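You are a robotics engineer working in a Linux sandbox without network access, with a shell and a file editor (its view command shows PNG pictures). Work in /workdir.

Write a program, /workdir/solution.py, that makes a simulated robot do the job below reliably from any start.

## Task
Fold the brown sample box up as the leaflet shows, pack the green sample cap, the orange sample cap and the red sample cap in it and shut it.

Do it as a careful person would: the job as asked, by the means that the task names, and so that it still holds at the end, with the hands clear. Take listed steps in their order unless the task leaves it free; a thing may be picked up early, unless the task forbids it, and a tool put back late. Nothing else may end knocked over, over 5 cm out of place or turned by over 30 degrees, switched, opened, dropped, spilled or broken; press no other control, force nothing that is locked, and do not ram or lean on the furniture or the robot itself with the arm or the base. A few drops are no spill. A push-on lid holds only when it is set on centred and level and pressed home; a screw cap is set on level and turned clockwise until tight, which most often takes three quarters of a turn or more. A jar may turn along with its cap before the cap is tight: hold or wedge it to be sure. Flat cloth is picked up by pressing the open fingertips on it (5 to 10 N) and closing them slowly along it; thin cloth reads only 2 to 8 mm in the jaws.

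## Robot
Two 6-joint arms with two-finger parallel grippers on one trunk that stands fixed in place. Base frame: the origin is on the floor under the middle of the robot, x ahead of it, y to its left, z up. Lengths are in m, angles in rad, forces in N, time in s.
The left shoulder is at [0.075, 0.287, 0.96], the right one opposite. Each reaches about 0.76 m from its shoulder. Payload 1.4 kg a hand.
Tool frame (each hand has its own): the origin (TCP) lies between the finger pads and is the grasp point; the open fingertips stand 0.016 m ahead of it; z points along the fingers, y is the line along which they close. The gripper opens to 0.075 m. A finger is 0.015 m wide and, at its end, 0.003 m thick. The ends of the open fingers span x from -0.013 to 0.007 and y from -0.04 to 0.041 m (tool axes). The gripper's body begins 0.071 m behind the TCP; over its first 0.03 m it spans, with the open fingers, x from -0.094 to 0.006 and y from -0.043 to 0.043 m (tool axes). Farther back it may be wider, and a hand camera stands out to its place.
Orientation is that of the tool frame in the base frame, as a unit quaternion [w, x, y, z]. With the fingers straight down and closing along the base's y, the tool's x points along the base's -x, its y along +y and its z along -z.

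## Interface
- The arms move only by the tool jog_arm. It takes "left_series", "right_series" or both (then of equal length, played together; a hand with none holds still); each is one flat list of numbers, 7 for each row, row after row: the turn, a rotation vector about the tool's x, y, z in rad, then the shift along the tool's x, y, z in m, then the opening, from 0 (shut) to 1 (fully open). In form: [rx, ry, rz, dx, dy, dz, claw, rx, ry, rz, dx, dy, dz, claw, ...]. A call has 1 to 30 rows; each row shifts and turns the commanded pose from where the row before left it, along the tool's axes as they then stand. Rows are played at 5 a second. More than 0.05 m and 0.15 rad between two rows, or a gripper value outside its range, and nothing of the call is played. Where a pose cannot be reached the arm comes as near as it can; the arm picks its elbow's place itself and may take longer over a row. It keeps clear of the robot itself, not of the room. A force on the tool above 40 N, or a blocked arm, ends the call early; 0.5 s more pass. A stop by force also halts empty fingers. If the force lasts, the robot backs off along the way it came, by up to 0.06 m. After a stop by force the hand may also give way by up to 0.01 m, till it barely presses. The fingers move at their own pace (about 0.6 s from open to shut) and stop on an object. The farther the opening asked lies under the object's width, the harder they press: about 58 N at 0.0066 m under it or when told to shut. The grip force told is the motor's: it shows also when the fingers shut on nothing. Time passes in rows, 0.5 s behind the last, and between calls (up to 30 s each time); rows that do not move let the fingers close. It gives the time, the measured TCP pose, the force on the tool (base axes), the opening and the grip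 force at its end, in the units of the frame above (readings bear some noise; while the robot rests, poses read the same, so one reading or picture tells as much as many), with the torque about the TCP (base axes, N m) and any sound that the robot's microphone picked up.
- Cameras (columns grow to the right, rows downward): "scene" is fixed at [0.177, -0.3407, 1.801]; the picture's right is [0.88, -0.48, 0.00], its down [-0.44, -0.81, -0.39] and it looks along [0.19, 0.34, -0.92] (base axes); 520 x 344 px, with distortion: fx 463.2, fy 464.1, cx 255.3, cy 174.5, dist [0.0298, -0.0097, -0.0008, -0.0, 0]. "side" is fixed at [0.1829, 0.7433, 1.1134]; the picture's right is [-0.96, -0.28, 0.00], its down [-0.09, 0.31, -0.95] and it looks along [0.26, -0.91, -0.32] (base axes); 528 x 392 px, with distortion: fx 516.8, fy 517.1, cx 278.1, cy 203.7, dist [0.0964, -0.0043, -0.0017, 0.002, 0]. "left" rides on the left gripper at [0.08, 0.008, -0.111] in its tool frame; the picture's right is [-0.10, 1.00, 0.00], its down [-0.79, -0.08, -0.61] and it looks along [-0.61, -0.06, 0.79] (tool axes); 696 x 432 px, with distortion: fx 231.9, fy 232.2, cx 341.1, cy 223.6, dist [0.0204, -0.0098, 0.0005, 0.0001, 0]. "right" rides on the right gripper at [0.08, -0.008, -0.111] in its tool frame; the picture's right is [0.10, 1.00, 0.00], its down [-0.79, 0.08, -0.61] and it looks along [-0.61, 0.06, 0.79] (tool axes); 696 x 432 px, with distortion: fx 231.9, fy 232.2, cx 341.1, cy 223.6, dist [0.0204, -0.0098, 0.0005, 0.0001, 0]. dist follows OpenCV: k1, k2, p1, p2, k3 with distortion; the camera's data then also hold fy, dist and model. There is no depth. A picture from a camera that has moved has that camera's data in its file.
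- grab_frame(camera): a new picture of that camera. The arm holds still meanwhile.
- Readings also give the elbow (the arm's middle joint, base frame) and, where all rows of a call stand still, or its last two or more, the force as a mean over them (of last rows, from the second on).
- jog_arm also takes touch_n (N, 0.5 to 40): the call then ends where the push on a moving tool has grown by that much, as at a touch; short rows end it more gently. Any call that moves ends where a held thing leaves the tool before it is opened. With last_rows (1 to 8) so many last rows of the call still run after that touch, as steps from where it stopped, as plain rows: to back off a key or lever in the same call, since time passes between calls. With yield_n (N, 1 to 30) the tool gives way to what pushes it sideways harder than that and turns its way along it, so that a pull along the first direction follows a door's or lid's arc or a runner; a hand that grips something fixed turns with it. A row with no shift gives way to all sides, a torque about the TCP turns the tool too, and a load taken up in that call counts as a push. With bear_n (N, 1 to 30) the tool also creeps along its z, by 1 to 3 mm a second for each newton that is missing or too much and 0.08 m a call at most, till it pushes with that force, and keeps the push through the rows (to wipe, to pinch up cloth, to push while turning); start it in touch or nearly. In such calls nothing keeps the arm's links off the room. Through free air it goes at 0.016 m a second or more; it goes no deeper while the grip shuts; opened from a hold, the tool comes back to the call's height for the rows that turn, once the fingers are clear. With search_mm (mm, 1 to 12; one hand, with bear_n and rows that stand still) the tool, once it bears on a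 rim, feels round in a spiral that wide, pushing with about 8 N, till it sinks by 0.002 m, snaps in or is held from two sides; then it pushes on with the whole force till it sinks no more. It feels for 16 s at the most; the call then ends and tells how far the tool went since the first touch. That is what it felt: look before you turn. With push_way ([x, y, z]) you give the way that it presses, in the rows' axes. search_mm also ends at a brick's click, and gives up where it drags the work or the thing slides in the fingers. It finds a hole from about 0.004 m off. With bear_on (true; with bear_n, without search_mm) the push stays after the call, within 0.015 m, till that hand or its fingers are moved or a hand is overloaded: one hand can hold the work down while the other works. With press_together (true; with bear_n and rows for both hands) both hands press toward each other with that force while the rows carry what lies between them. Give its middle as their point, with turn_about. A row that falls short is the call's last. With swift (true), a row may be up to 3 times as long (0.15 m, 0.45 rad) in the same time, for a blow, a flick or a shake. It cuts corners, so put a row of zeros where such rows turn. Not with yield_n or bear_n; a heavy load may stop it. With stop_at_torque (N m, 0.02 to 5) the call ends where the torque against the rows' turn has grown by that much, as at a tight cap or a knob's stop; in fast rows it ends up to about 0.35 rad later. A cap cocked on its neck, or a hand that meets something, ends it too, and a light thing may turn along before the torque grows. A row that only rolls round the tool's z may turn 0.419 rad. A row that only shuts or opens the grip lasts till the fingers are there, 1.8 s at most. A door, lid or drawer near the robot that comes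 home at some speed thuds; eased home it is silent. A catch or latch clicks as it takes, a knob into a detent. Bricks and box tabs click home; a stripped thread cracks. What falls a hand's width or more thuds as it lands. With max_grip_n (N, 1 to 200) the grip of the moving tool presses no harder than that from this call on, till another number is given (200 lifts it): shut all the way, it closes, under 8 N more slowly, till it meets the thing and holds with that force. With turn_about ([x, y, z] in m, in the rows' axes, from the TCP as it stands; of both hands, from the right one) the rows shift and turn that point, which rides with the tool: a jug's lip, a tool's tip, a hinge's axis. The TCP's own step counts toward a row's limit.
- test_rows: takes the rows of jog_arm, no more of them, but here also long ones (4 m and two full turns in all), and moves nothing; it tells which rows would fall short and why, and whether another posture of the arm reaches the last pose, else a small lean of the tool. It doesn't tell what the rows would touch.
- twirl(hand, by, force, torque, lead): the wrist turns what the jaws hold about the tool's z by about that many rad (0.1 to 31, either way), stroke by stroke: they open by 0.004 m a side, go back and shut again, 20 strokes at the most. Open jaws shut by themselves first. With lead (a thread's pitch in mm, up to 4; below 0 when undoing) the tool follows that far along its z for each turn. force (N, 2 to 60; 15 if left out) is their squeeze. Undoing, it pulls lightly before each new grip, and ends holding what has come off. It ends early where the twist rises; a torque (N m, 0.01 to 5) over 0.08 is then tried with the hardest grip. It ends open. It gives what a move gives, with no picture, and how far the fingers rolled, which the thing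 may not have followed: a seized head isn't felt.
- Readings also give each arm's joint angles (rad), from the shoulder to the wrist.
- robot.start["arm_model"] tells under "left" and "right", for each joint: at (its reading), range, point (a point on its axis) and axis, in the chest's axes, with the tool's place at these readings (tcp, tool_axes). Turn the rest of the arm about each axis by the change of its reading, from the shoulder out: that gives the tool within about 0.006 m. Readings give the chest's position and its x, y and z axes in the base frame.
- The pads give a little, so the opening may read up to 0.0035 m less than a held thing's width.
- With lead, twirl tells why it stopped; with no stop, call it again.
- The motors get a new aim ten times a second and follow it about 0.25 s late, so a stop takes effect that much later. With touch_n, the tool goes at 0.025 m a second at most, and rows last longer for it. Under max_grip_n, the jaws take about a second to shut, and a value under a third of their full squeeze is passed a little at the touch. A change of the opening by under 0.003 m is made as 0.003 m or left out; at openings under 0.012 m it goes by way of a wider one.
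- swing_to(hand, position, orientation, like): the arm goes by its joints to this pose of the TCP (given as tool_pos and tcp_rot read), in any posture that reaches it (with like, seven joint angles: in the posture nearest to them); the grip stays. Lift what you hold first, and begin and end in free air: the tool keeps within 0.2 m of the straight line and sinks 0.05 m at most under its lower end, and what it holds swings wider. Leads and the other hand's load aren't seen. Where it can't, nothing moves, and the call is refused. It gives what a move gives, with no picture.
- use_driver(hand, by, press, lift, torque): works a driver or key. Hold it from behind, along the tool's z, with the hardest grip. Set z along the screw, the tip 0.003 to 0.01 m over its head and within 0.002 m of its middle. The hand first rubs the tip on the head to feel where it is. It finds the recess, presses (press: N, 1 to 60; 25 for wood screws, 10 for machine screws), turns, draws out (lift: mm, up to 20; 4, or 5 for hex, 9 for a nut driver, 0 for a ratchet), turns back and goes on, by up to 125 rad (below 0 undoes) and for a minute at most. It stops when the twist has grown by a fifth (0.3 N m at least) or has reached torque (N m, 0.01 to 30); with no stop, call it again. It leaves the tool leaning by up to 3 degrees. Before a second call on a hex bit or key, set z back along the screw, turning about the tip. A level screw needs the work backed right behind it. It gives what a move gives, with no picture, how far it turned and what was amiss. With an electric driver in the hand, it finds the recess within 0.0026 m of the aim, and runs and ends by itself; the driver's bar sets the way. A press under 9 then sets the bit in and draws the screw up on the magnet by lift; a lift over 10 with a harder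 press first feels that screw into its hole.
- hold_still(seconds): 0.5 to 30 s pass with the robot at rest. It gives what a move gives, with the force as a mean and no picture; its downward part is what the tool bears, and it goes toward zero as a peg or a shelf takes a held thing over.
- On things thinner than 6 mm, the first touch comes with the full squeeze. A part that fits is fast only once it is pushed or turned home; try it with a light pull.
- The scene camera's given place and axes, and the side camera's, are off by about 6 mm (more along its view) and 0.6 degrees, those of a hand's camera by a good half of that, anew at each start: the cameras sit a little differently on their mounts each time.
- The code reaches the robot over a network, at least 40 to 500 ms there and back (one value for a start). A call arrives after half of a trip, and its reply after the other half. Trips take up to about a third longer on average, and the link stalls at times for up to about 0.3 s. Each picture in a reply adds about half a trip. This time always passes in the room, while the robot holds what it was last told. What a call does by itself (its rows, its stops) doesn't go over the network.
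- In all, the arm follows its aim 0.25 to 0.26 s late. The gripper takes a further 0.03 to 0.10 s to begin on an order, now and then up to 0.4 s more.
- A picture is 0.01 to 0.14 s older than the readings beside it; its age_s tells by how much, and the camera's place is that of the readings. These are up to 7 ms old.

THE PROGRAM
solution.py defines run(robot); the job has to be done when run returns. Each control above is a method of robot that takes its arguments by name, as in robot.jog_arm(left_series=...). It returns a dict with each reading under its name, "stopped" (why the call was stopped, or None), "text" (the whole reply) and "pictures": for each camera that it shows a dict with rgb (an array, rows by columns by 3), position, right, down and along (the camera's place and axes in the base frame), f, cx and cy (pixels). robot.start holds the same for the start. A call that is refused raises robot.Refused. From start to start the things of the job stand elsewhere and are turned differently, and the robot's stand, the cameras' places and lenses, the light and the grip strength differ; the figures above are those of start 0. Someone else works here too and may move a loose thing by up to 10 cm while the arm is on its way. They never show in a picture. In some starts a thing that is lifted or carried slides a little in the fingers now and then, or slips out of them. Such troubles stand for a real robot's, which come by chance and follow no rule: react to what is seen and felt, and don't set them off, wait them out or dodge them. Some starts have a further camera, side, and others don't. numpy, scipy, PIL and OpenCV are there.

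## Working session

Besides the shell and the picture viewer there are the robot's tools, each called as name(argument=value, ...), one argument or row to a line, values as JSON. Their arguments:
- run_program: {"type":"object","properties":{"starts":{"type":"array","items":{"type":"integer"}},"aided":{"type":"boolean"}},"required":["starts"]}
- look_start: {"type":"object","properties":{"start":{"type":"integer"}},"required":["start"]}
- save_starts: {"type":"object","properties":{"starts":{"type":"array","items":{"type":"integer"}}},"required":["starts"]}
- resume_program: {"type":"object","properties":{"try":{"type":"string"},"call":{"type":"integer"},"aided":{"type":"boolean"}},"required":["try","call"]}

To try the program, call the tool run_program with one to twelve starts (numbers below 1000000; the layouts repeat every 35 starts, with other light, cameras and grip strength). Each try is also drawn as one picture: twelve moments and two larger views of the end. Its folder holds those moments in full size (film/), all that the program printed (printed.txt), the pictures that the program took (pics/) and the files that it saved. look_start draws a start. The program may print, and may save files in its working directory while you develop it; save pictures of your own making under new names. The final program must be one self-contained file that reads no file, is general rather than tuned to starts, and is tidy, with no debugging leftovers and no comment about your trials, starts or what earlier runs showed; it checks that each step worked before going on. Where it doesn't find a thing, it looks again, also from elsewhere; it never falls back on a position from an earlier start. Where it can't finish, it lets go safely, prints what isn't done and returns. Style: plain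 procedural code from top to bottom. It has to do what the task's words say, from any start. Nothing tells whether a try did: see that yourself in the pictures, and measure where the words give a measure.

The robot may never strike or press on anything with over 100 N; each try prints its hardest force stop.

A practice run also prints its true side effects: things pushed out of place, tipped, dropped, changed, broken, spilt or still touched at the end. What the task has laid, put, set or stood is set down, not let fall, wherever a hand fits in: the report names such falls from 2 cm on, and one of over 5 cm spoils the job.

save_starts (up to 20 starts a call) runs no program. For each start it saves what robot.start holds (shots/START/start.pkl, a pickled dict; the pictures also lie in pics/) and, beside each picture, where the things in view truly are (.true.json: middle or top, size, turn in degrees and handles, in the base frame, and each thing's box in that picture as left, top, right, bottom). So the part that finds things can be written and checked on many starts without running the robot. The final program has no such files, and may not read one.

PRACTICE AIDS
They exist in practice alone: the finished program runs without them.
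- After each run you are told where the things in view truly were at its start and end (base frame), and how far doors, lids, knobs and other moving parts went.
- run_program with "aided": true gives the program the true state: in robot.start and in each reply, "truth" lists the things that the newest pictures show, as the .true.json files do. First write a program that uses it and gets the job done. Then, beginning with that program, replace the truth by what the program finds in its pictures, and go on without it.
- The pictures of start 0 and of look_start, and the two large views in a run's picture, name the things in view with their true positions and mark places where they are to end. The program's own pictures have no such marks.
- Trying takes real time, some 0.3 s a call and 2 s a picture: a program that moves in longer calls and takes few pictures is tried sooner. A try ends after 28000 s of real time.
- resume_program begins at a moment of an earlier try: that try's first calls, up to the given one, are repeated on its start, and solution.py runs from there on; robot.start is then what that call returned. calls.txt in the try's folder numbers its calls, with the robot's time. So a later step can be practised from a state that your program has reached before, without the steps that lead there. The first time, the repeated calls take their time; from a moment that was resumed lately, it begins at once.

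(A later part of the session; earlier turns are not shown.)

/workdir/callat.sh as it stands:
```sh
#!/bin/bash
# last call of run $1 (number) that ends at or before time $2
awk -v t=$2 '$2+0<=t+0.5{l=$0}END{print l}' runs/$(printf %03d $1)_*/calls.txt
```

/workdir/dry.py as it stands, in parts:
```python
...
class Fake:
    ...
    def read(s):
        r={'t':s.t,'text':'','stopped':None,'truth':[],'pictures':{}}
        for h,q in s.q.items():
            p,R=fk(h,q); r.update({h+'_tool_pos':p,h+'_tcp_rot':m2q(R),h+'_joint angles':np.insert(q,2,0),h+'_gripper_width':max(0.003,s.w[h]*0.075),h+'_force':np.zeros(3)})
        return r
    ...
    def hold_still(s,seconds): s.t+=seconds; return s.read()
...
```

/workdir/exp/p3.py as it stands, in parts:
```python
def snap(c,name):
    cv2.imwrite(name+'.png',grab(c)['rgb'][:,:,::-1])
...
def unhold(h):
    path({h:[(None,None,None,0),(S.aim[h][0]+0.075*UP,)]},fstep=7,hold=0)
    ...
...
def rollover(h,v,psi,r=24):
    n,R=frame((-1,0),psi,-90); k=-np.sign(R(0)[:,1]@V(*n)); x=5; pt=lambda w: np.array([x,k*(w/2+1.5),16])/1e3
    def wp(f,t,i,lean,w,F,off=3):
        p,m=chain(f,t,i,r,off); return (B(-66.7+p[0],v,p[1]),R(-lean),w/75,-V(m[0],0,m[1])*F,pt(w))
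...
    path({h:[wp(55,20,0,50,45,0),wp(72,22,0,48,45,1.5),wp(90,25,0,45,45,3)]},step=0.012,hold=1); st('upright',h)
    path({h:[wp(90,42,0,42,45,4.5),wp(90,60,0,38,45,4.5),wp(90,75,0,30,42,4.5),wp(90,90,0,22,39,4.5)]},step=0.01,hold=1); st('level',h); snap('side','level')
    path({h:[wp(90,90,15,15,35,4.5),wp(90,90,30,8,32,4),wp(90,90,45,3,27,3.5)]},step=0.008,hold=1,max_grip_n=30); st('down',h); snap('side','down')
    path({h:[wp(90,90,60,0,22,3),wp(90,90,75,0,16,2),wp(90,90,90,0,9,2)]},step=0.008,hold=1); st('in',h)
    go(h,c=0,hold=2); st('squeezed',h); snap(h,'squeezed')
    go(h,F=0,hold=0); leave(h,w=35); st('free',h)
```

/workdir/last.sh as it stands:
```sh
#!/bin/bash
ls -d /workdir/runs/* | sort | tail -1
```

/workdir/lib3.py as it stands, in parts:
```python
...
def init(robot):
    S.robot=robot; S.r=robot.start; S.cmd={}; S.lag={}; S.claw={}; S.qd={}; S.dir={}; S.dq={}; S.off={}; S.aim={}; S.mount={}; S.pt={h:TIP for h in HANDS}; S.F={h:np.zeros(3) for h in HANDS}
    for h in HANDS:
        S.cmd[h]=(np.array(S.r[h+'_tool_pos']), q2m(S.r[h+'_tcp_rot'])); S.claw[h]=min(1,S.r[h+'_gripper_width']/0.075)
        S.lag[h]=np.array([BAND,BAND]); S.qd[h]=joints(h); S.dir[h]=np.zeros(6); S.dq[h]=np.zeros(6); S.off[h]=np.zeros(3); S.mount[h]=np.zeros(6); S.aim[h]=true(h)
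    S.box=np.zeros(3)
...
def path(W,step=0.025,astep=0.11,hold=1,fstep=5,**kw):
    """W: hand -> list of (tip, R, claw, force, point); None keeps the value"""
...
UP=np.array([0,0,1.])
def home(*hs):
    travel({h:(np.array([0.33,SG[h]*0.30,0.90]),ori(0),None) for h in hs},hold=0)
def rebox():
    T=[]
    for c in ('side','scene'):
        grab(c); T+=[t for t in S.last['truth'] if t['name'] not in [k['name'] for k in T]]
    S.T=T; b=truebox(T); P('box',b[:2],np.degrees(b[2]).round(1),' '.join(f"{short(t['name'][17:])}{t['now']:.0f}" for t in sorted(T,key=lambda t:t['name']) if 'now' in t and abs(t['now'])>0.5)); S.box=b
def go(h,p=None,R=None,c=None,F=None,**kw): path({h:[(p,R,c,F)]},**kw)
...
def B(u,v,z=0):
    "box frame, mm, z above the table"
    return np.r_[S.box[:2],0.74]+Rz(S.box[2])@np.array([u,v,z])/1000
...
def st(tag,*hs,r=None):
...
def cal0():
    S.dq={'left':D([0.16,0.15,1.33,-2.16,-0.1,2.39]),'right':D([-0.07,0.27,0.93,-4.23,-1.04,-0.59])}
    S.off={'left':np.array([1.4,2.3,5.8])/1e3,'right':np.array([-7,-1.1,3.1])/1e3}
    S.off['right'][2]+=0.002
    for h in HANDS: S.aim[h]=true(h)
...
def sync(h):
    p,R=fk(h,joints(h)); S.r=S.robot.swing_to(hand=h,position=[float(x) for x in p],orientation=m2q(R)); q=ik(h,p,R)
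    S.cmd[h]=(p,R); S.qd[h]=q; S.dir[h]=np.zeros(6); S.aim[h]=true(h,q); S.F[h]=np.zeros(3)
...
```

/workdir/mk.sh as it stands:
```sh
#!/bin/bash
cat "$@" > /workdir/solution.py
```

```bash
cd /workdir; ./callat.sh 34 464; python - <<'E'
s=open('exp/p3.py').read()
a=s.index("    path({h:[wp(90,90,15,15,35,4.5)"); b=s.index("    go(h,c=0,hold=2); st('squeezed'")
s=s[:a]+'''    lo=lambda z,w,lean,F: (B(-66.7+w,v,z),R(-lean),w/75,-F*UP,pt(w))
    path({h:[lo(36,35,12,7),lo(26,33,4,8),lo(16,32,0,8),lo(7,31,0,8)]},step=0.008,hold=2,max_grip_n=40); st('down',h); snap('side','down')
    path({h:[lo(7,w,0,2) for w in (26,21,16,10)]},step=0.008,hold=1); st('in',h)
'''+s[b:]
s=s.replace("def rollover(h,v,psi,r=24)","def rollover(h,v,psi,r=27)").replace("wp(90,75,0,30,42,4.5),wp(90,90,0,22,39,4.5)","wp(90,75,0,30,42,5),wp(90,90,0,22,40,5.5)")
open('exp/p3.py','w').write(s)
E
cat > exp/e26.py <<'E'
def run(robot):
    if 'left_tool_pos' not in robot.start: robot.start=robot.hold_still(seconds=0.5)
    init(robot); cal0(); sync('right'); rebox()
    rollover('right',0,12); home('right'); sync('left'); unhold('left'); home('left'); rebox()
E
./mk.sh lib3.py exp/p3.py exp/e26.py
```

```text
205 464.2 s jog_arm
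```

resume_program(
  try="034_start0",
  call=205,
  aided=true,
)

```text
start 0: the program ran to its end; ended at 497 s after 21 calls; force stops 0; side effects: none; picture: runs/035_start0/film.png
truly, at the start (base frame, m): brown sample box middle [0.378, 0.014, 0.741], turned -88.0 degrees; sample cap middle [0.31, 0.229, 0.753], turned -104.0 degrees; brown sample box inside top [0.38, 0.014, 0.743], turned -88.0 degrees; sample cap middle [0.351, -0.22, 0.753], turned 77.0 degrees; sample cap middle [0.515, -0.219, 0.753], turned 14.0 degrees; brown sample box left front ear middle [0.285, 0.133, 0.741], turned to 0.0 degrees (shut 90.0, open 0.0); brown sample box wall top middle [0.267, 0.01, 0.741], turned to -0.0 degrees (shut 90.0, open 0.0); brown sample box inner wall middle [0.244, 0.009, 0.741], turned to 0.0 degrees (shut 90.0, open 0.0); brown sample box front wall middle [0.291, 0.011, 0.741], turned to -0.0 degrees (shut 90.0, open 0.0); brown sample box left side middle [0.374, 0.136, 0.741], turned to 0.0 degrees (shut 90.0, open 0.0); brown sample box right front ear middle [0.294, -0.111, 0.741], turned to 0.0 degrees (shut 90.0, open 0.0); brown sample box left back ear middle [0.46, 0.139, 0.741], turned to 0.0 degrees (shut 90.0, open 0.0); brown sample box back wall middle [0.465, 0.017, 0.741], turned to -0.0 degrees (shut 90.0, open 0.0); brown sample box right side middle [0.383, -0.108, 0.741], turned to 0.0 degrees (shut 90.0, open 0.0); brown sample box right back ear middle [0.469, -0.104, 0.741], turned to 0.0 degrees (shut 90.0, open 0.0); brown sample box left lid wing middle [0.546, 0.133, 0.741], turned to 0.0 degrees (shut 90.0, open 0.0)
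truly, at the end (base frame, m): brown sample box middle [0.381, 0.003, 0.742], turned 6.0 degrees; sample cap middle [0.248, 0.419, 0.753], turned -133.0 degrees; brown sample box inside top [0.381, 0.005, 0.743], turned 6.0 degrees; sample cap middle [0.459, -0.331, 0.753], turned 77.0 degrees; sample cap middle [0.515, -0.219, 0.753], turned 14.0 degrees; brown sample box lid flap middle [0.353, 0.248, 0.742], turned to -0.0 degrees (shut 90.0, open 0.0); brown sample box lid middle [0.362, 0.171, 0.742], turned to -0.1 degrees (shut 90.0, open 0.0); brown sample box left lid wing middle [0.25, 0.161, 0.742], turned to 0.3 degrees (shut 90.0, open 0.0); brown sample box right lid wing middle [0.473, 0.186, 0.742], turned to 0.3 degrees (shut 90.0, open 0.0); brown sample box wall top middle [0.391, -0.087, 0.777], turned to 53.1 degrees (shut 90.0, open 0.0); brown sample box back wall middle [0.371, 0.09, 0.742], turned to 0.1 degrees (shut 90.0, open 0.0); brown sample box inner wall middle [0.389, -0.067, 0.785], turned to 62.8 degrees (shut 90.0, open 0.0); brown sample box left front ear middle [0.312, -0.069, 0.763], turned to 88.1 degrees (shut 90.0, open 0.0); brown sample box left back ear middle [0.295, 0.059, 0.763], turned to 83.7 degrees (shut 90.0, open 0.0); brown sample box front wall middle [0.39, -0.076, 0.758], turned to 52.5 degrees (shut 90.0, open 0.0); brown sample box right back ear middle [0.452, 0.076, 0.763], turned to 85.3 degrees (shut 90.0, open 0.0)
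truly, parts that move: brown sample box left front ear turns from 90 (shut) to 0 (open) degrees: 0 at the start, 0 to 98.5 on the way, 88.1 at the end; brown sample box wall top turns from 90 (shut) to 0 (open) degrees: -0 at the start, -0 to 97.9 on the way, 53.1 at the end; brown sample box inner wall turns from 90 (shut) to 0 (open) degrees: 0 at the start, -3 to 109.4 on the way, 62.8 at the end; brown sample box front wall turns from 90 (shut) to 0 (open) degrees: -0 at the start, -0.1 to 90.9 on the way, 52.5 at the end; brown sample box left side turns from 90 (shut) to 0 (open) degrees: 0 at the start, 0 to 90.7 on the way, 88.2 at the end; brown sample box right front ear turns from 90 (shut) to 0 (open) degrees: 0 at the start, 0 to 96.1 on the way, 88.4 at the end; brown sample box left back ear turns from 90 (shut) to 0 (open) degrees: 0 at the start, 0 to 83.7 on the way, 83.7 at the end; brown sample box back wall turns from 90 (shut) to 0 (open) degrees: -0 at the start, -0 to 0.4 on the way, 0.1 at the end
```

```bash
cd /workdir; cat $(./last.sh)/out.txt | sed -E 's/ [LR]BE[0-9]+//g'
```

```text
box [0.3808 0.003 ] 96.3 FW51 LFE90 LS85 RFE90 RS88 WT20
start      t470 r[-118.     3.6   57.7] e[-0.4  3.6 -2.2] r[0.2 0.4 0.2] w45 g0 F[ 0. -1.  1.] FW51 LFE90 LS85 RFE90 RS88 WT20 box[0. 0.] 0.0
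upright    t473 r[-52.9   7.   71.8] e[ 2.2  7.  -2.6] r[0.5 0.9 0.8] w45 g0 F[-1. -3. -2.] FW88 IW2 LFE90 LS85 RFE90 RS88 WT26 box[0. 0.] 0.0
level      t476 r[-34.    7.4  42.2] e[-1.1  7.4 -3.3] r[-0.1  1.5  0.4] w39 g1 F[-4. -2.  5.] FW91 IW10 LFE98 LS88 RFE96 RS88 WT83 box[0. 0.] 0.0
down       t479 r[-35.2   4.8   2.8] e[ 0.5  4.8 -4.2] r[ 0.1  1.1 -0.1] w30 g2 F[-0.  1.  9.] FW91 IW50 LFE92 LS91 RFE92 RS91 WT98 box[0. 0.] 0.0
in         t482 r[-53.4   3.7   3.2] e[ 3.3  3.7 -3.8] r[ 1.1  1.2 -0.2] w16 g20 F[3. 2. 0.] FW89 IW96 LFE90 LS89 RFE90 RS89 WT74 box[0. 0.] 0.0
squeezed   t483 r[-56.4   3.7   3. ] e[ 0.3  3.7 -4. ] r[ 0.4  1.1 -0.1] w8 g32 F[ 3.  3. -0.] FW90 IW109 LFE90 LS88 RFE90 RS88 WT71 box[0. 0.] 0.0
free       t487 r[-55.8   8.2  54.6] e[ 0.9 -2.2 -1.3] r[ 0.8 -0.2 -0. ] w35 g0 F[-0. -1. -1.] FW90 IW108 LFE90 LS88 RFE90 RS88 WT70 box[0. 0.] 0.0
box [0.381 0.003] 96.1 FW52 IW63 LFE88 WT53
```

```bash
cd /workdir; ls; ls runs | tail -5
```

```text
cal.py
callat.sh
d2.py
design.py
dry.py
exp
fit0.py
geo.py
kin.py
last.sh
lg.py
lib0.py
lib1.py
lib2.py
lib3.py
mk.sh
mont.py
out.txt
pics
probe.pkl
runs
shots
solution.py
start0
t.py
v
vis.py
031_start0
032_start0
033_start0
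034_start0
035_start0
```

```bash
cd /workdir; cat lib3.py; cat exp/p3.py; cat exp/e26.py
```

```text
import numpy as np, cv2, json, pickle
from scipy.spatial.transform import Rotation as Rot
from scipy.optimize import least_squares
from scipy.ndimage import map_coordinates, gaussian_filter1d
np.set_printoptions(precision=4, suppress=True, linewidth=200)
OUT=open('out.txt','w')
def P(*a): print(*a,file=OUT,flush=True)
def rv(v): return Rot.from_rotvec(np.asarray(v,float)).as_matrix()
def q2m(q): return Rot.from_quat([q[1],q[2],q[3],q[0]]).as_matrix()
def m2q(R):
    x,y,z,w=Rot.from_matrix(R).as_quat(); return [float(w),float(x),float(y),float(z)]
def lg(R): return Rot.from_matrix(R).as_rotvec()
RD=np.diag([-1.,1,-1])
def Rz(a): c,s=np.cos(a),np.sin(a); return np.array([[c,-s,0],[s,c,0],[0,0,1]])
def Ry(a): c,s=np.cos(a),np.sin(a); return np.array([[c,0,s],[0,1,0],[-s,0,c]])
def Rx(a): c,s=np.cos(a),np.sin(a); return np.array([[1,0,0],[0,c,-s],[0,s,c]])
D=np.radians
R0=np.array([[0,0,1.],[0,1,0],[-1,0,0]])
LO=np.array([-2.58,-1.535,0.035,-1.535,0.035,-2.059]); HI=np.array([3.01,2.059,3.054,1.535,3.106,2.059])
def ik(h,p,R):
    s=1 if h=='left' else -1
    W=np.asarray(p)-R@[0.044,0,0.1663]-[0.06,0.3*s,0.96]
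    a1=np.arctan2(W[1],W[0]); M=Rz(-a1)@R@R0.T
    a5=np.arcsin(np.clip(M[1,0],-1,1)); phi=np.arctan2(-M[2,0],M[0,0]); a6=np.arctan2(-M[1,2],M[1,1])
    r=np.hypot(W[0],W[1])-0.02-0.074*np.cos(phi); z=W[2]+0.074*np.sin(phi)
    l1,l2=0.264,np.hypot(0.245,0.06); d=np.hypot(r,z)
    c=(d*d-l1*l1-l2*l2)/(2*l1*l2)
    if abs(c)>1: return None
    e=np.arccos(c); q2=np.arctan2(r,z)-np.arctan2(l2*np.sin(e),l1+l2*np.cos(e)); q3=e+np.arctan2(0.06,0.245)
    return np.array([-s*a1,q2,q3,phi-q2-q3+np.pi/2,np.pi/2+s*a5,-s*a6])
def margin(h,p,R):
    q=ik(h,p,R)
    if q is None: return -1
    return min(np.min(q-LO),np.min(HI-q),q[2]-0.24)
def fk(h,q):
    s=1 if h=='left' else -1
    R=Rz(-s*q[0]); p=np.array([0.06,0.3*s,0.96])+R@[0.02,0,0]
    R=R@Ry(q[1]); p=p+R@[0,0,0.264]
    R=R@Ry(q[2]-np.pi/2); p=p+R@[0.245,0,0.06]
    R=R@Ry(q[3]); p=p+R@[0.074,0,0]
    R=R@Rz(s*(q[4]-np.pi/2))@Rx(-s*q[5])@R0
    return p+R@[0.044,0,0.1663],R
def ori(yaw,pitch=0,roll=0):
    "fingers down, camera looking toward yaw; pitch>0 points the fingers toward yaw; roll about the heading"
    return Rz(D(yaw))@Rx(D(roll))@Ry(-D(pitch))@RD
HANDS=('left','right'); SG={'left':1,'right':-1}
BAND=D([0.3,1.05,0.8,0.9,0.65,0.6])
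TIP=np.array([0.001,0,0.016])
CAMR={'left':rv([-0.4963,-0.5477,1.6016]),'right':rv([-0.5335,-0.4838,1.4154])}
CAMP={'left':np.array([0.0804,0.0078,-0.111]),'right':np.array([0.0804,-0.0079,-0.111])}
class S: pass
LOG=[]
def joints(h): return np.delete(S.r[h+'_joint angles'],2)
def init(robot):
    S.robot=robot; S.r=robot.start; S.cmd={}; S.lag={}; S.claw={}; S.qd={}; S.dir={}; S.dq={}; S.off={}; S.aim={}; S.mount={}; S.pt={h:TIP for h in HANDS}; S.F={h:np.zeros(3) for h in HANDS}
    for h in HANDS:
        S.cmd[h]=(np.array(S.r[h+'_tool_pos']), q2m(S.r[h+'_tcp_rot'])); S.claw[h]=min(1,S.r[h+'_gripper_width']/0.075)
        S.lag[h]=np.array([BAND,BAND]); S.qd[h]=joints(h); S.dir[h]=np.zeros(6); S.dq[h]=np.zeros(6); S.off[h]=np.zeros(3); S.mount[h]=np.zeros(6); S.aim[h]=true(h)
    S.box=np.zeros(3)
def true(h,q=None):
    p,R=fk(h,(joints(h) if q is None else q)+S.dq[h]); return p+S.off[h]+R@S.pt[h],R
def solve(h,p,R):
    q=ik(h,p-R@S.pt[h]-S.off[h],R)
    if q is None: raise RuntimeError(f'{h} out of reach {p}')
    q=q-S.dq[h]
    if np.any(q<LO+0.03) or np.any(q>HI-0.03) or q[2]<0.3: raise RuntimeError(f'{h} joint limit {p} {np.degrees(q)}')
    return q
def row(h,qc,claw):
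    p0,Ra=S.cmd[h]; p,R=fk(h,qc); d=Ra.T@(p-p0); w=lg(Ra.T@R)
    k=min(1,0.049/max(np.linalg.norm(d),1e-9),0.148/max(np.linalg.norm(w),1e-9)); d*=k; w*=k
    S.cmd[h]=(p0+Ra@d,Ra@rv(w)); S.claw[h]=claw
    return [float(x) for x in (*w,*d,claw)]
KP=np.array([80,80,80,10,10,10.])
def qrow(h,q,claw,F):
    d=q-S.qd[h]; S.dir[h]=np.clip(S.dir[h]+d/D(0.15),-1,1); S.qd[h]=q
    return row(h,np.clip(q+np.where(S.dir[h]>0,*S.lag[h])*S.dir[h]+(jac(h,q,S.pt[h])[:3].T@F/KP if F.any() else 0),LO+[0.02,0.02,0.25,0.02,0.02,0.02],HI-0.02),claw)
def play(rows,**kw):
    N=len(next(iter(rows.values())))
    for i in range(0,N,30):
        S.r=S.robot.jog_arm(**{h+'_series':sum(r[i:i+30],[]) for h,r in rows.items()},**kw)
        extra=[l for l in S.r['text'].split('\n') if not l.startswith(('left_','right_','t:','chest','left joints','right joints'))]
        LOG.append(({h:ik(h,*S.cmd[h]) for h in HANDS},{k:v for k,v in S.r.items() if k!='pictures'})); pickle.dump(LOG,open('log.pkl','wb'))
        extra=[l for l in extra if not l.startswith('stops so far')]
        if extra or S.r['stopped']: P('  !!',S.r['t'],[e[:230] for e in extra])
        if any('out of reach' in e for e in extra): raise RuntimeError('unreachable')
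        if S.r['stopped']:
            for h in rows: rebase(h)
            return
def learn(h):
    lag=(ik(h,*S.cmd[h])-joints(h))*S.dir[h]
    for j in np.flatnonzero(np.abs(S.dir[h])>0.99): S.lag[h][int(S.dir[h][j]<0),j]=np.clip(lag[j],0.2*BAND[j],2.6*BAND[j])
def settle(*hs,tol=0.0012,n=3):
    for i in range(n+1):
        for h in hs: learn(h); S.qd[h]=joints(h)
        todo=[h for h in hs if np.linalg.norm(true(h)[0]-S.aim[h][0])>tol]
        if not todo or i==n: return i
        path({h:[()] for h in todo},hold=2)
def rebase(h):
    S.cmd[h]=(np.array(S.r[h+'_tool_pos']), q2m(S.r[h+'_tcp_rot'])); S.qd[h]=joints(h); S.dir[h]=np.zeros(6); S.aim[h]=true(h); S.F[h]=np.zeros(3)
def path(W,step=0.025,astep=0.11,hold=1,fstep=5,**kw):
    """W: hand -> list of (tip, R, claw, force, point); None keeps the value"""
    full={}
    for h,w in W.items():
        cur=(*S.aim[h],S.claw[h],S.F[h],S.pt[h]); full[h]=[cur]
        for e in w:
            e=tuple(e)+(None,)*(5-len(e))
            cur=tuple(c if x is None else x for x,c in zip(e,cur)); full[h].append((np.asarray(cur[0],float),cur[1],cur[2],np.asarray(cur[3],float)*np.ones(3),cur[4]))
    rows={h:[] for h in W}; K=len(next(iter(W.values())))
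    for k in range(K):
        n=max(max(np.linalg.norm(f[k+1][0]-f[k][0])/step,np.linalg.norm(f[k+1][4]-f[k][4])/step,np.linalg.norm(lg(f[k][1].T@f[k+1][1]))/astep,np.linalg.norm(f[k+1][3]-f[k][3])/fstep) for f in full.values()); n=max(1,int(np.ceil(n-1e-6)))
        for h,f in full.items():
            (p0,Ra,c0,F0,t0),(p1,Rb,c1,F1,t1)=f[k],f[k+1]; w=lg(Ra.T@Rb)
            for i in list(range(1,n+1))+[n]*(hold if k==K-1 else 0):
                S.pt[h]=t0+(t1-t0)*i/n; rows[h].append(qrow(h,solve(h,p0+(p1-p0)*i/n,Ra@rv(w*i/n)),c1,F0+(F1-F0)*i/n))
    for h in W: S.aim[h]=full[h][-1][:2]; S.F[h]=full[h][-1][3]
    play(rows,**kw)
def travel(W,hold=2,**kw):
    "joint-space move; W: hand -> (tip,R,claw)"
    q1={h:solve(h,*w[:2]) for h,w in W.items()}; q0=dict(S.qd); n=1
    for h in W:
        ps=[fk(h,q0[h]+(q1[h]-q0[h])*t) for t in np.linspace(0,1,11)]
        n=max(n,*[10*max(np.linalg.norm(b[0]-a[0])/0.04,np.linalg.norm(lg(a[1].T@b[1]))/0.125) for a,b in zip(ps,ps[1:])])
    n=int(np.ceil(n))
    rows={h:[qrow(h,q0[h]+(q1[h]-q0[h])*min(1,i/n),S.claw[h] if w[2] is None else w[2],np.zeros(3)) for i in range(1,n+1+hold)] for h,w in W.items()}
    for h,w in W.items(): S.aim[h]=(np.asarray(w[0],float),w[1]); S.F[h]=np.zeros(3)
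    play(rows,**kw)
UP=np.array([0,0,1.])
def home(*hs):
    travel({h:(np.array([0.33,SG[h]*0.30,0.90]),ori(0),None) for h in hs},hold=0)
def rebox():
    T=[]
    for c in ('side','scene'):
        grab(c); T+=[t for t in S.last['truth'] if t['name'] not in [k['name'] for k in T]]
    S.T=T; b=truebox(T); P('box',b[:2],np.degrees(b[2]).round(1),' '.join(f"{short(t['name'][17:])}{t['now']:.0f}" for t in sorted(T,key=lambda t:t['name']) if 'now' in t and abs(t['now'])>0.5)); S.box=b
def go(h,p=None,R=None,c=None,F=None,**kw): path({h:[(p,R,c,F)]},**kw)
def V(u,v,z): return Rz(S.box[2])@np.array([u,v,z],float)
def grab(c):
    S.last=S.robot.grab_frame(camera=c); return S.last['pictures'][c]
def B(u,v,z=0):
    "box frame, mm, z above the table"
    return np.r_[S.box[:2],0.74]+Rz(S.box[2])@np.array([u,v,z])/1000
def inB(p): return Rz(-S.box[2])@(p-np.r_[S.box[:2],0.74])*1000
def O(yaw,pitch=0,roll=0): return Rz(S.box[2])@ori(yaw,pitch,roll)
GEO={'front wall':(-87.4,0),'back wall':(87.1,0),'inner wall':(-134.5,0),'left back ear':(86.6,121.9),'right back ear':(86.6,-121.9),'left front ear':(-89,122),'right front ear':(-89,-122),'left side':(0,122.1),'right side':(0,-122.1),'wall top':(-111.2,0),'lid':(169.3,0),'left lid wing':(171.7,112.3),'right lid wing':(171.7,-112.3)}
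PIV={'front wall':(-66.7,0),'back wall':(66.6,0),'left side':(0,101.5),'right side':(0,-101.5)}
def truebox(truth):
    A=[(0,0) for t in truth if t['name']=='brown sample box'];Bb=[t['centre'][:2] for t in truth if t['name']=='brown sample box']
    for t in truth:
        n=t['name'][17:]
        if n in PIV: A.append(PIV[n]);Bb.append(t['pivot'][:2])
    if len(A)<2: return None
    A=np.array(A)/1e3;Bb=np.array(Bb); a=A-A.mean(0);b=Bb-Bb.mean(0)
    y=np.arctan2((a[:,0]*b[:,1]-a[:,1]*b[:,0]).sum(),(a*b).sum())
    return np.r_[Bb.mean(0)-Rz(y)[:2,:2]@A.mean(0),y]
def short(n): return ''.join(w[0] for w in n.split()).upper() if ' ' in n else n
def st(tag,*hs,r=None):
    T=(r or S.r).get('truth',[]); s=f"{tag:10s} t{S.r['t']:.0f}"
    for h in hs:
        p,R=true(h); s+=f" {h[0]}{np.round(inB(p),1)} e{np.round(inB(p)-inB(S.aim[h][0]),1)} r{np.round(np.degrees(lg(R@S.aim[h][1].T)),1)} w{S.r[h+'_gripper_width']*1e3:.0f} g{S.r.get(h+'_gripper_force',0):.0f} F{np.round(S.r.get(h+'_mean force',S.r[h+'_force']))}"
    s+=' '+' '.join(f"{short(t['name'][17:])}{t['now']:.0f}" for t in sorted(T,key=lambda t:t['name']) if 'now' in t and abs(t['now'])>0.5)
    b=truebox(T)
    if b is not None:
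        bx=[t for t in T if t['name']=='brown sample box']
        s+=f" box{np.round(inB(np.r_[b[:2],0])[:2])} {np.degrees(b[2]-S.box[2]):.1f}"+(f" z{bx[0]['centre'][2]*1e3-741:.0f} tilt{bx[0]['tilt']}" if bx and (bx[0]['tilt'] or bx[0]['centre'][2]>0.7425) else '')
    P(s)
def cal0():
    S.dq={'left':D([0.16,0.15,1.33,-2.16,-0.1,2.39]),'right':D([-0.07,0.27,0.93,-4.23,-1.04,-0.59])}
    S.off={'left':np.array([1.4,2.3,5.8])/1e3,'right':np.array([-7,-1.1,3.1])/1e3}
    S.off['right'][2]+=0.002
    for h in HANDS: S.aim[h]=true(h)
def jac(h,q,pt=np.zeros(3)):
    p,R=fk(h,q); J=np.zeros((6,6))
    for j in range(6):
        p1,R1=fk(h,q+1e-5*np.eye(6)[j]); J[:3,j]=(p1+R1@pt-p-R@pt)/1e-5; J[3:,j]=lg(R1@R.T)/1e-5
    return J
def use(h,y=0,x=1,z=16):
    pt=np.array([x,y,z])/1e3; p,R=S.aim[h]; S.aim[h]=(p+R@(pt-S.pt[h]),R); S.pt[h]=pt
def ang(n):
    T=[t['now'] for t in S.r.get('truth',[]) if t['name'][17:]==n]
    return T[0] if T else None
def sync(h):
    p,R=fk(h,joints(h)); S.r=S.robot.swing_to(hand=h,position=[float(x) for x in p],orientation=m2q(R)); q=ik(h,p,R)
    S.cmd[h]=(p,R); S.qd[h]=q; S.dir[h]=np.zeros(6); S.aim[h]=true(h,q); S.F[h]=np.zeros(3)
def resume(robot):
    if 'left_tool_pos' not in robot.start: robot.start=robot.hold_still(seconds=0.5)
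    init(robot); cal0()
    for h in HANDS: sync(h)
    rebox()
def L(yaw,lu=0,lv=0): return rv(V(D(lv),-D(lu),0))@O(yaw)
def snap(c,name):
    cv2.imwrite(name+'.png',grab(c)['rgb'][:,:,::-1])
def A(n):
    T=[t['now'] for t in S.T if t['name'][17:]==n] if 'DRY' not in globals() else [20]
    return T[0] if T else 0
def hover(h,p,R,c=0,up=0.012,high=0.05,n=2,**kw):
    travel({h:(p+max(high,up+0.02)*UP,R,c)},hold=0,**kw); go(h,p+up*UP,step=0.015,hold=3); return settle(h,n=n)
def hold(h,u,v,R,N=14):
    use(h); hover(h,B(u,v,3),R,high=0.075,n=0,max_grip_n=200)
    path({h:[(B(u,v,3),),(None,None,None,-N*UP)]},hold=1,step=0.005,fstep=2.5); st('hold',h)
def unhold(h):
    path({h:[(None,None,None,0),(S.aim[h][0]+0.075*UP,)]},fstep=7,hold=0)
def width(h): return S.r[h+'_gripper_width']*1e3
def frame(n,psi,yaw):
    n=np.array([*n,0.]); ax=V(*np.cross(n,UP)); R0=O(yaw,psi)
    return n,lambda r: rv(ax*D(r))@R0
def pinch(h,H,n,ell,yaw,psi,grip=10,press=16,top=32):
    n,R=frame(n,psi,yaw); k=-np.sign(R(0)[:,1]@V(*n)); a=66-ell; x=1 if abs(psi)<8 else 5; pt=lambda w: np.array([x,k*(w/2+1.5),16])/1e3
    p=B(*(np.array([*H,3])-a*n))
    use(h,k*37.5,x); hover(h,p,R(-3.8),c=72/75,max_grip_n=200)
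    path({h:[(p,),(None,None,None,-press*UP)]},hold=1,step=0.005,fstep=3); st('press',h)
    path({h:[(None,None,40/75,None,pt(63))]},hold=2,max_grip_n=grip); st('pinch',h)
    path({h:[(p,R(top),None,None,pt(47))]},astep=0.09,hold=0); st('rolled',h)
    path({h:[(p,None,1,None,pt(72)),(p,None,None,0),(p+0.01*UP,),(p+0.05*UP,R(5))]},fstep=10,hold=0,max_grip_n=200); st('up',h)
def fold(h,H,n,ell,yaw,psi,shift,top=152,wait=8,th0=28,w=30,rg=19,lift=0,rest=90):
    n,R=frame(n,psi,yaw); k=np.sign(R(0)[:,1]@V(*n)); x=1 if abs(psi)<8 else 5; pt=lambda w: np.array([x,k*w/2,16])/1e3
    Q=lambda s,z: B(*(np.array([*H,z])+n*s))
    def arc(th,out): return (Q(rg*np.cos(D(th))+out,3+rg*np.sin(D(th))+lift*np.clip((th-th0)/(top-th0),0,1)),R(th-90))
    use(h,k*w/2,x)
    travel({h:(Q(ell+8,60),R(th0-90),w/75)},hold=0,max_grip_n=200); go(h,Q(ell+8,7),step=0.015,hold=3); settle(h,n=2); st('before',h)
    path({h:[(Q(ell+2,4.5),),(Q(rg+2,4.5),)]},step=0.006,hold=2); st('fork',h); snap(h,f'fork{S.r["t"]:.0f}')
    path({h:[(None,None,None,None,pt(w-14)),(None,None,0,None,pt(-8))]},hold=2,max_grip_n=50); st('grip',h); use(h,0,x)
    path({h:[arc(a,shift*(a-th0)/(top-th0)) for a in np.linspace(th0+10,top,8)]},hold=2); st('over',h); snap('side',f'over{S.r["t"]:.0f}')
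    S.r=S.robot.hold_still(seconds=wait)
    path({h:[arc(a,shift*(a-rest)/(top-rest)) for a in np.linspace(top,rest,5)]},hold=1); st('back',h)
    path({h:[(None,None,0.4),(),(Q(0,ell+30+lift),)]},hold=0); st('free',h)
def crease(h,name,H,n,ell,yaw,tp,psip,tf,psif,shift,**kw):
    t=np.abs(np.array(n[::-1]))
    for i in range(1 if 'DRY' in globals() else 5):
        if sum(A(k) for k in name.split(","))>=19 and 'DRY' not in globals(): break
        pinch(h,np.array(H)+t*tp,n,ell,yaw,psip); home(h); rebox()
    fold(h,np.array(H)+t*tf,n,ell,yaw,psif,shift,**kw); home(h); rebox()
def take(h,p,R,w=30,grip=40):
    use(h); hover(h,p,R,c=w/75,up=0.03,n=1,max_grip_n=200); go(h,p,step=0.012,hold=2); go(h,c=0,hold=2,max_grip_n=grip); st('take',h)
def leave(h,w=30,up=0.05):
    p,R=S.aim[h]; path({h:[(None,None,w/75),(),(p-R[:,2]*up,)]},hold=0,max_grip_n=200)
def ear(h,s,e,a0,top=152,r=33,wait=8,psi=0):
    def arc(a,k=1): d=np.array([e*np.cos(D(a)),-s*np.sin(D(a))]); return (B(*(np.array([e*63.2,s*102.2])+r*d),24),L(np.degrees(np.arctan2(d[1],d[0])),psi*np.clip(1-a/90,0,1)))
    take(h,arc(a0/2-5)[0],arc(a0)[1],w=40)
    path({h:[arc(a) for a in np.linspace(a0+10,top,9)]},hold=2,astep=0.14); st('over',h); snap('scene',f'ear{S.r["t"]:.0f}')
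    S.r=S.robot.hold_still(seconds=wait)
    path({h:[arc(a) for a in np.linspace(top,90,4)]},hold=1,astep=0.14); st('back',h); leave(h); st('free',h)
def carry(h,pt,yaw,goal,psi=0):
    take(h,B(*pt),O(yaw,psi)); b0=S.box.copy(); W=[]
    for t in np.linspace(0.1,1,10):
        S.box=b0+(np.array([goal[0],goal[1],D(goal[2])])-b0)*t; W.append((B(*pt)+0.002*UP,O(yaw,psi)))
    path({h:W},hold=2); st('carried',h); leave(h)
def chain(f,t,i,r,off=0):
    "point on the inner wall, (inward, up) from the front crease"
    d=lambda a: np.array([-np.cos(D(a)),np.sin(D(a))]); a=f+t+i; m=np.array([-np.sin(D(a)),-np.cos(D(a))])
    return np.array([0,1.5])+41*d(f)+6.8*d(f+t)+r*d(a)+off*m,m
def frontup(h,v,psi,th0=28,w=30):
    n,R=frame((-1,0),psi,-90); k=np.sign(R(0)[:,1]@V(*n)); x=5; pt=lambda w: np.array([x,k*w/2,16])/1e3
    Q=lambda s,z: B(-66.7+s,v,z)
    use(h,k*w/2,x)
    travel({h:(Q(-96,60),R(th0-90),w/75)},hold=0,max_grip_n=200); go(h,Q(-96,7),step=0.015,hold=3); settle(h,n=2); st('before',h)
    path({h:[(Q(-90,4.5),),(Q(-66,4.5),)]},step=0.006,hold=2); st('fork',h)
    path({h:[(None,None,None,None,pt(w-14)),(None,None,0,None,pt(-8))]},hold=2,max_grip_n=50); st('grip',h); use(h,0,x)
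    def arc(f,t,F): p,m=chain(f,t,0,15); return (Q(*p),R(f+t-90),None,V(np.sin(D(f)),0,np.cos(D(f)))*F)
    path({h:[arc(f,20-f/10,3.5) for f in np.linspace(12,93,8)]},hold=2); st('up',h); snap('side','frontup')
    S.r=S.robot.hold_still(seconds=6)
    path({h:[arc(f,20-f/10,0) for f in np.linspace(90,55,4)]},hold=1); st('back',h); leave(h,up=0.045); st('free',h)
def rollover(h,v,psi,r=27):
    n,R=frame((-1,0),psi,-90); k=-np.sign(R(0)[:,1]@V(*n)); x=5; pt=lambda w: np.array([x,k*(w/2+1.5),16])/1e3
    def wp(f,t,i,lean,w,F,off=3):
        p,m=chain(f,t,i,r,off); return (B(-66.7+p[0],v,p[1]),R(-lean),w/75,-V(m[0],0,m[1])*F,pt(w))
    a=wp(52,16,0,50,45,0,14); use(h,k*24,x); go(h,a[0]+V(-0.02,0,0.04),a[1],a[2],hold=0); go(h,a[0],hold=2); st('start',h)
    path({h:[wp(55,20,0,50,45,0),wp(72,22,0,48,45,1.5),wp(90,25,0,45,45,3)]},step=0.012,hold=1); st('upright',h)
    path({h:[wp(90,42,0,42,45,4.5),wp(90,60,0,38,45,4.5),wp(90,75,0,30,42,5),wp(90,90,0,22,40,5.5)]},step=0.01,hold=1); st('level',h); snap('side','level')
    lo=lambda z,w,lean,F: (B(-66.7+w,v,z),R(-lean),w/75,-F*UP,pt(w))
    path({h:[lo(36,35,12,7),lo(26,33,4,8),lo(16,32,0,8),lo(7,31,0,8)]},step=0.008,hold=2,max_grip_n=40); st('down',h); snap('side','down')
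    path({h:[lo(7,w,0,2) for w in (26,21,16,10)]},step=0.008,hold=1); st('in',h)
    go(h,c=0,hold=2); st('squeezed',h); snap(h,'squeezed')
    go(h,F=0,hold=0); leave(h,w=35); st('free',h)
def run(robot):
    if 'left_tool_pos' not in robot.start: robot.start=robot.hold_still(seconds=0.5)
    init(robot); cal0(); sync('right'); rebox()
    rollover('right',0,12); home('right'); sync('left'); unhold('left'); home('left'); rebox()
```

```bash
cd /workdir; ls runs/035_start0 runs/035_start0/pics | head -50; cat runs/035_start0/out.txt; cat last.sh mk.sh callat.sh
```

```text
runs/035_start0:
calls.txt
down.png
film
film.png
level.png
log.pkl
out.txt
pics
printed.txt
solution.py
squeezed.png

runs/035_start0/pics:
257_side.json
257_side.png
258_scene.json
258_scene.png
263_side.json
263_side.png
265_side.json
265_side.png
268_right.json
268_right.png
276_side.json
276_side.png
277_scene.json
277_scene.png
box [0.3808 0.003 ] 96.3 FW51 LBE84 LFE90 LS85 RBE85 RFE90 RS88 WT20
start      t470 r[-118.     3.6   57.7] e[-0.4  3.6 -2.2] r[0.2 0.4 0.2] w45 g0 F[ 0. -1.  1.] FW51 LBE84 LFE90 LS85 RBE85 RFE90 RS88 WT20 box[0. 0.] 0.0
upright    t473 r[-52.9   7.   71.8] e[ 2.2  7.  -2.6] r[0.5 0.9 0.8] w45 g0 F[-1. -3. -2.] FW88 IW2 LBE84 LFE90 LS85 RBE85 RFE90 RS88 WT26 box[0. 0.] 0.0
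level      t476 r[-34.    7.4  42.2] e[-1.1  7.4 -3.3] r[-0.1  1.5  0.4] w39 g1 F[-4. -2.  5.] FW91 IW10 LBE84 LFE98 LS88 RBE85 RFE96 RS88 WT83 box[0. 0.] 0.0
down       t479 r[-35.2   4.8   2.8] e[ 0.5  4.8 -4.2] r[ 0.1  1.1 -0.1] w30 g2 F[-0.  1.  9.] FW91 IW50 LBE84 LFE92 LS91 RBE85 RFE92 RS91 WT98 box[0. 0.] 0.0
in         t482 r[-53.4   3.7   3.2] e[ 3.3  3.7 -3.8] r[ 1.1  1.2 -0.2] w16 g20 F[3. 2. 0.] FW89 IW96 LBE84 LFE90 LS89 RBE85 RFE90 RS89 WT74 box[0. 0.] 0.0
squeezed   t483 r[-56.4   3.7   3. ] e[ 0.3  3.7 -4. ] r[ 0.4  1.1 -0.1] w8 g32 F[ 3.  3. -0.] FW90 IW109 LBE84 LFE90 LS88 RBE85 RFE90 RS88 WT71 box[0. 0.] 0.0
free       t487 r[-55.8   8.2  54.6] e[ 0.9 -2.2 -1.3] r[ 0.8 -0.2 -0. ] w35 g0 F[-0. -1. -1.] FW90 IW108 LBE84 LFE90 LS88 RBE85 RFE90 RS88 WT70 box[0. 0.] 0.0
box [0.381 0.003] 96.1 FW52 IW63 LBE84 LFE88 RBE85 WT53
#!/bin/bash
ls -d /workdir/runs/* | sort | tail -1
#!/bin/bash
cat "$@" > /workdir/solution.py
#!/bin/bash
# last call of run $1 (number) that ends at or before time $2
awk -v t=$2 '$2+0<=t+0.5{l=$0}END{print l}' runs/$(printf %03d $1)_*/calls.txt
```

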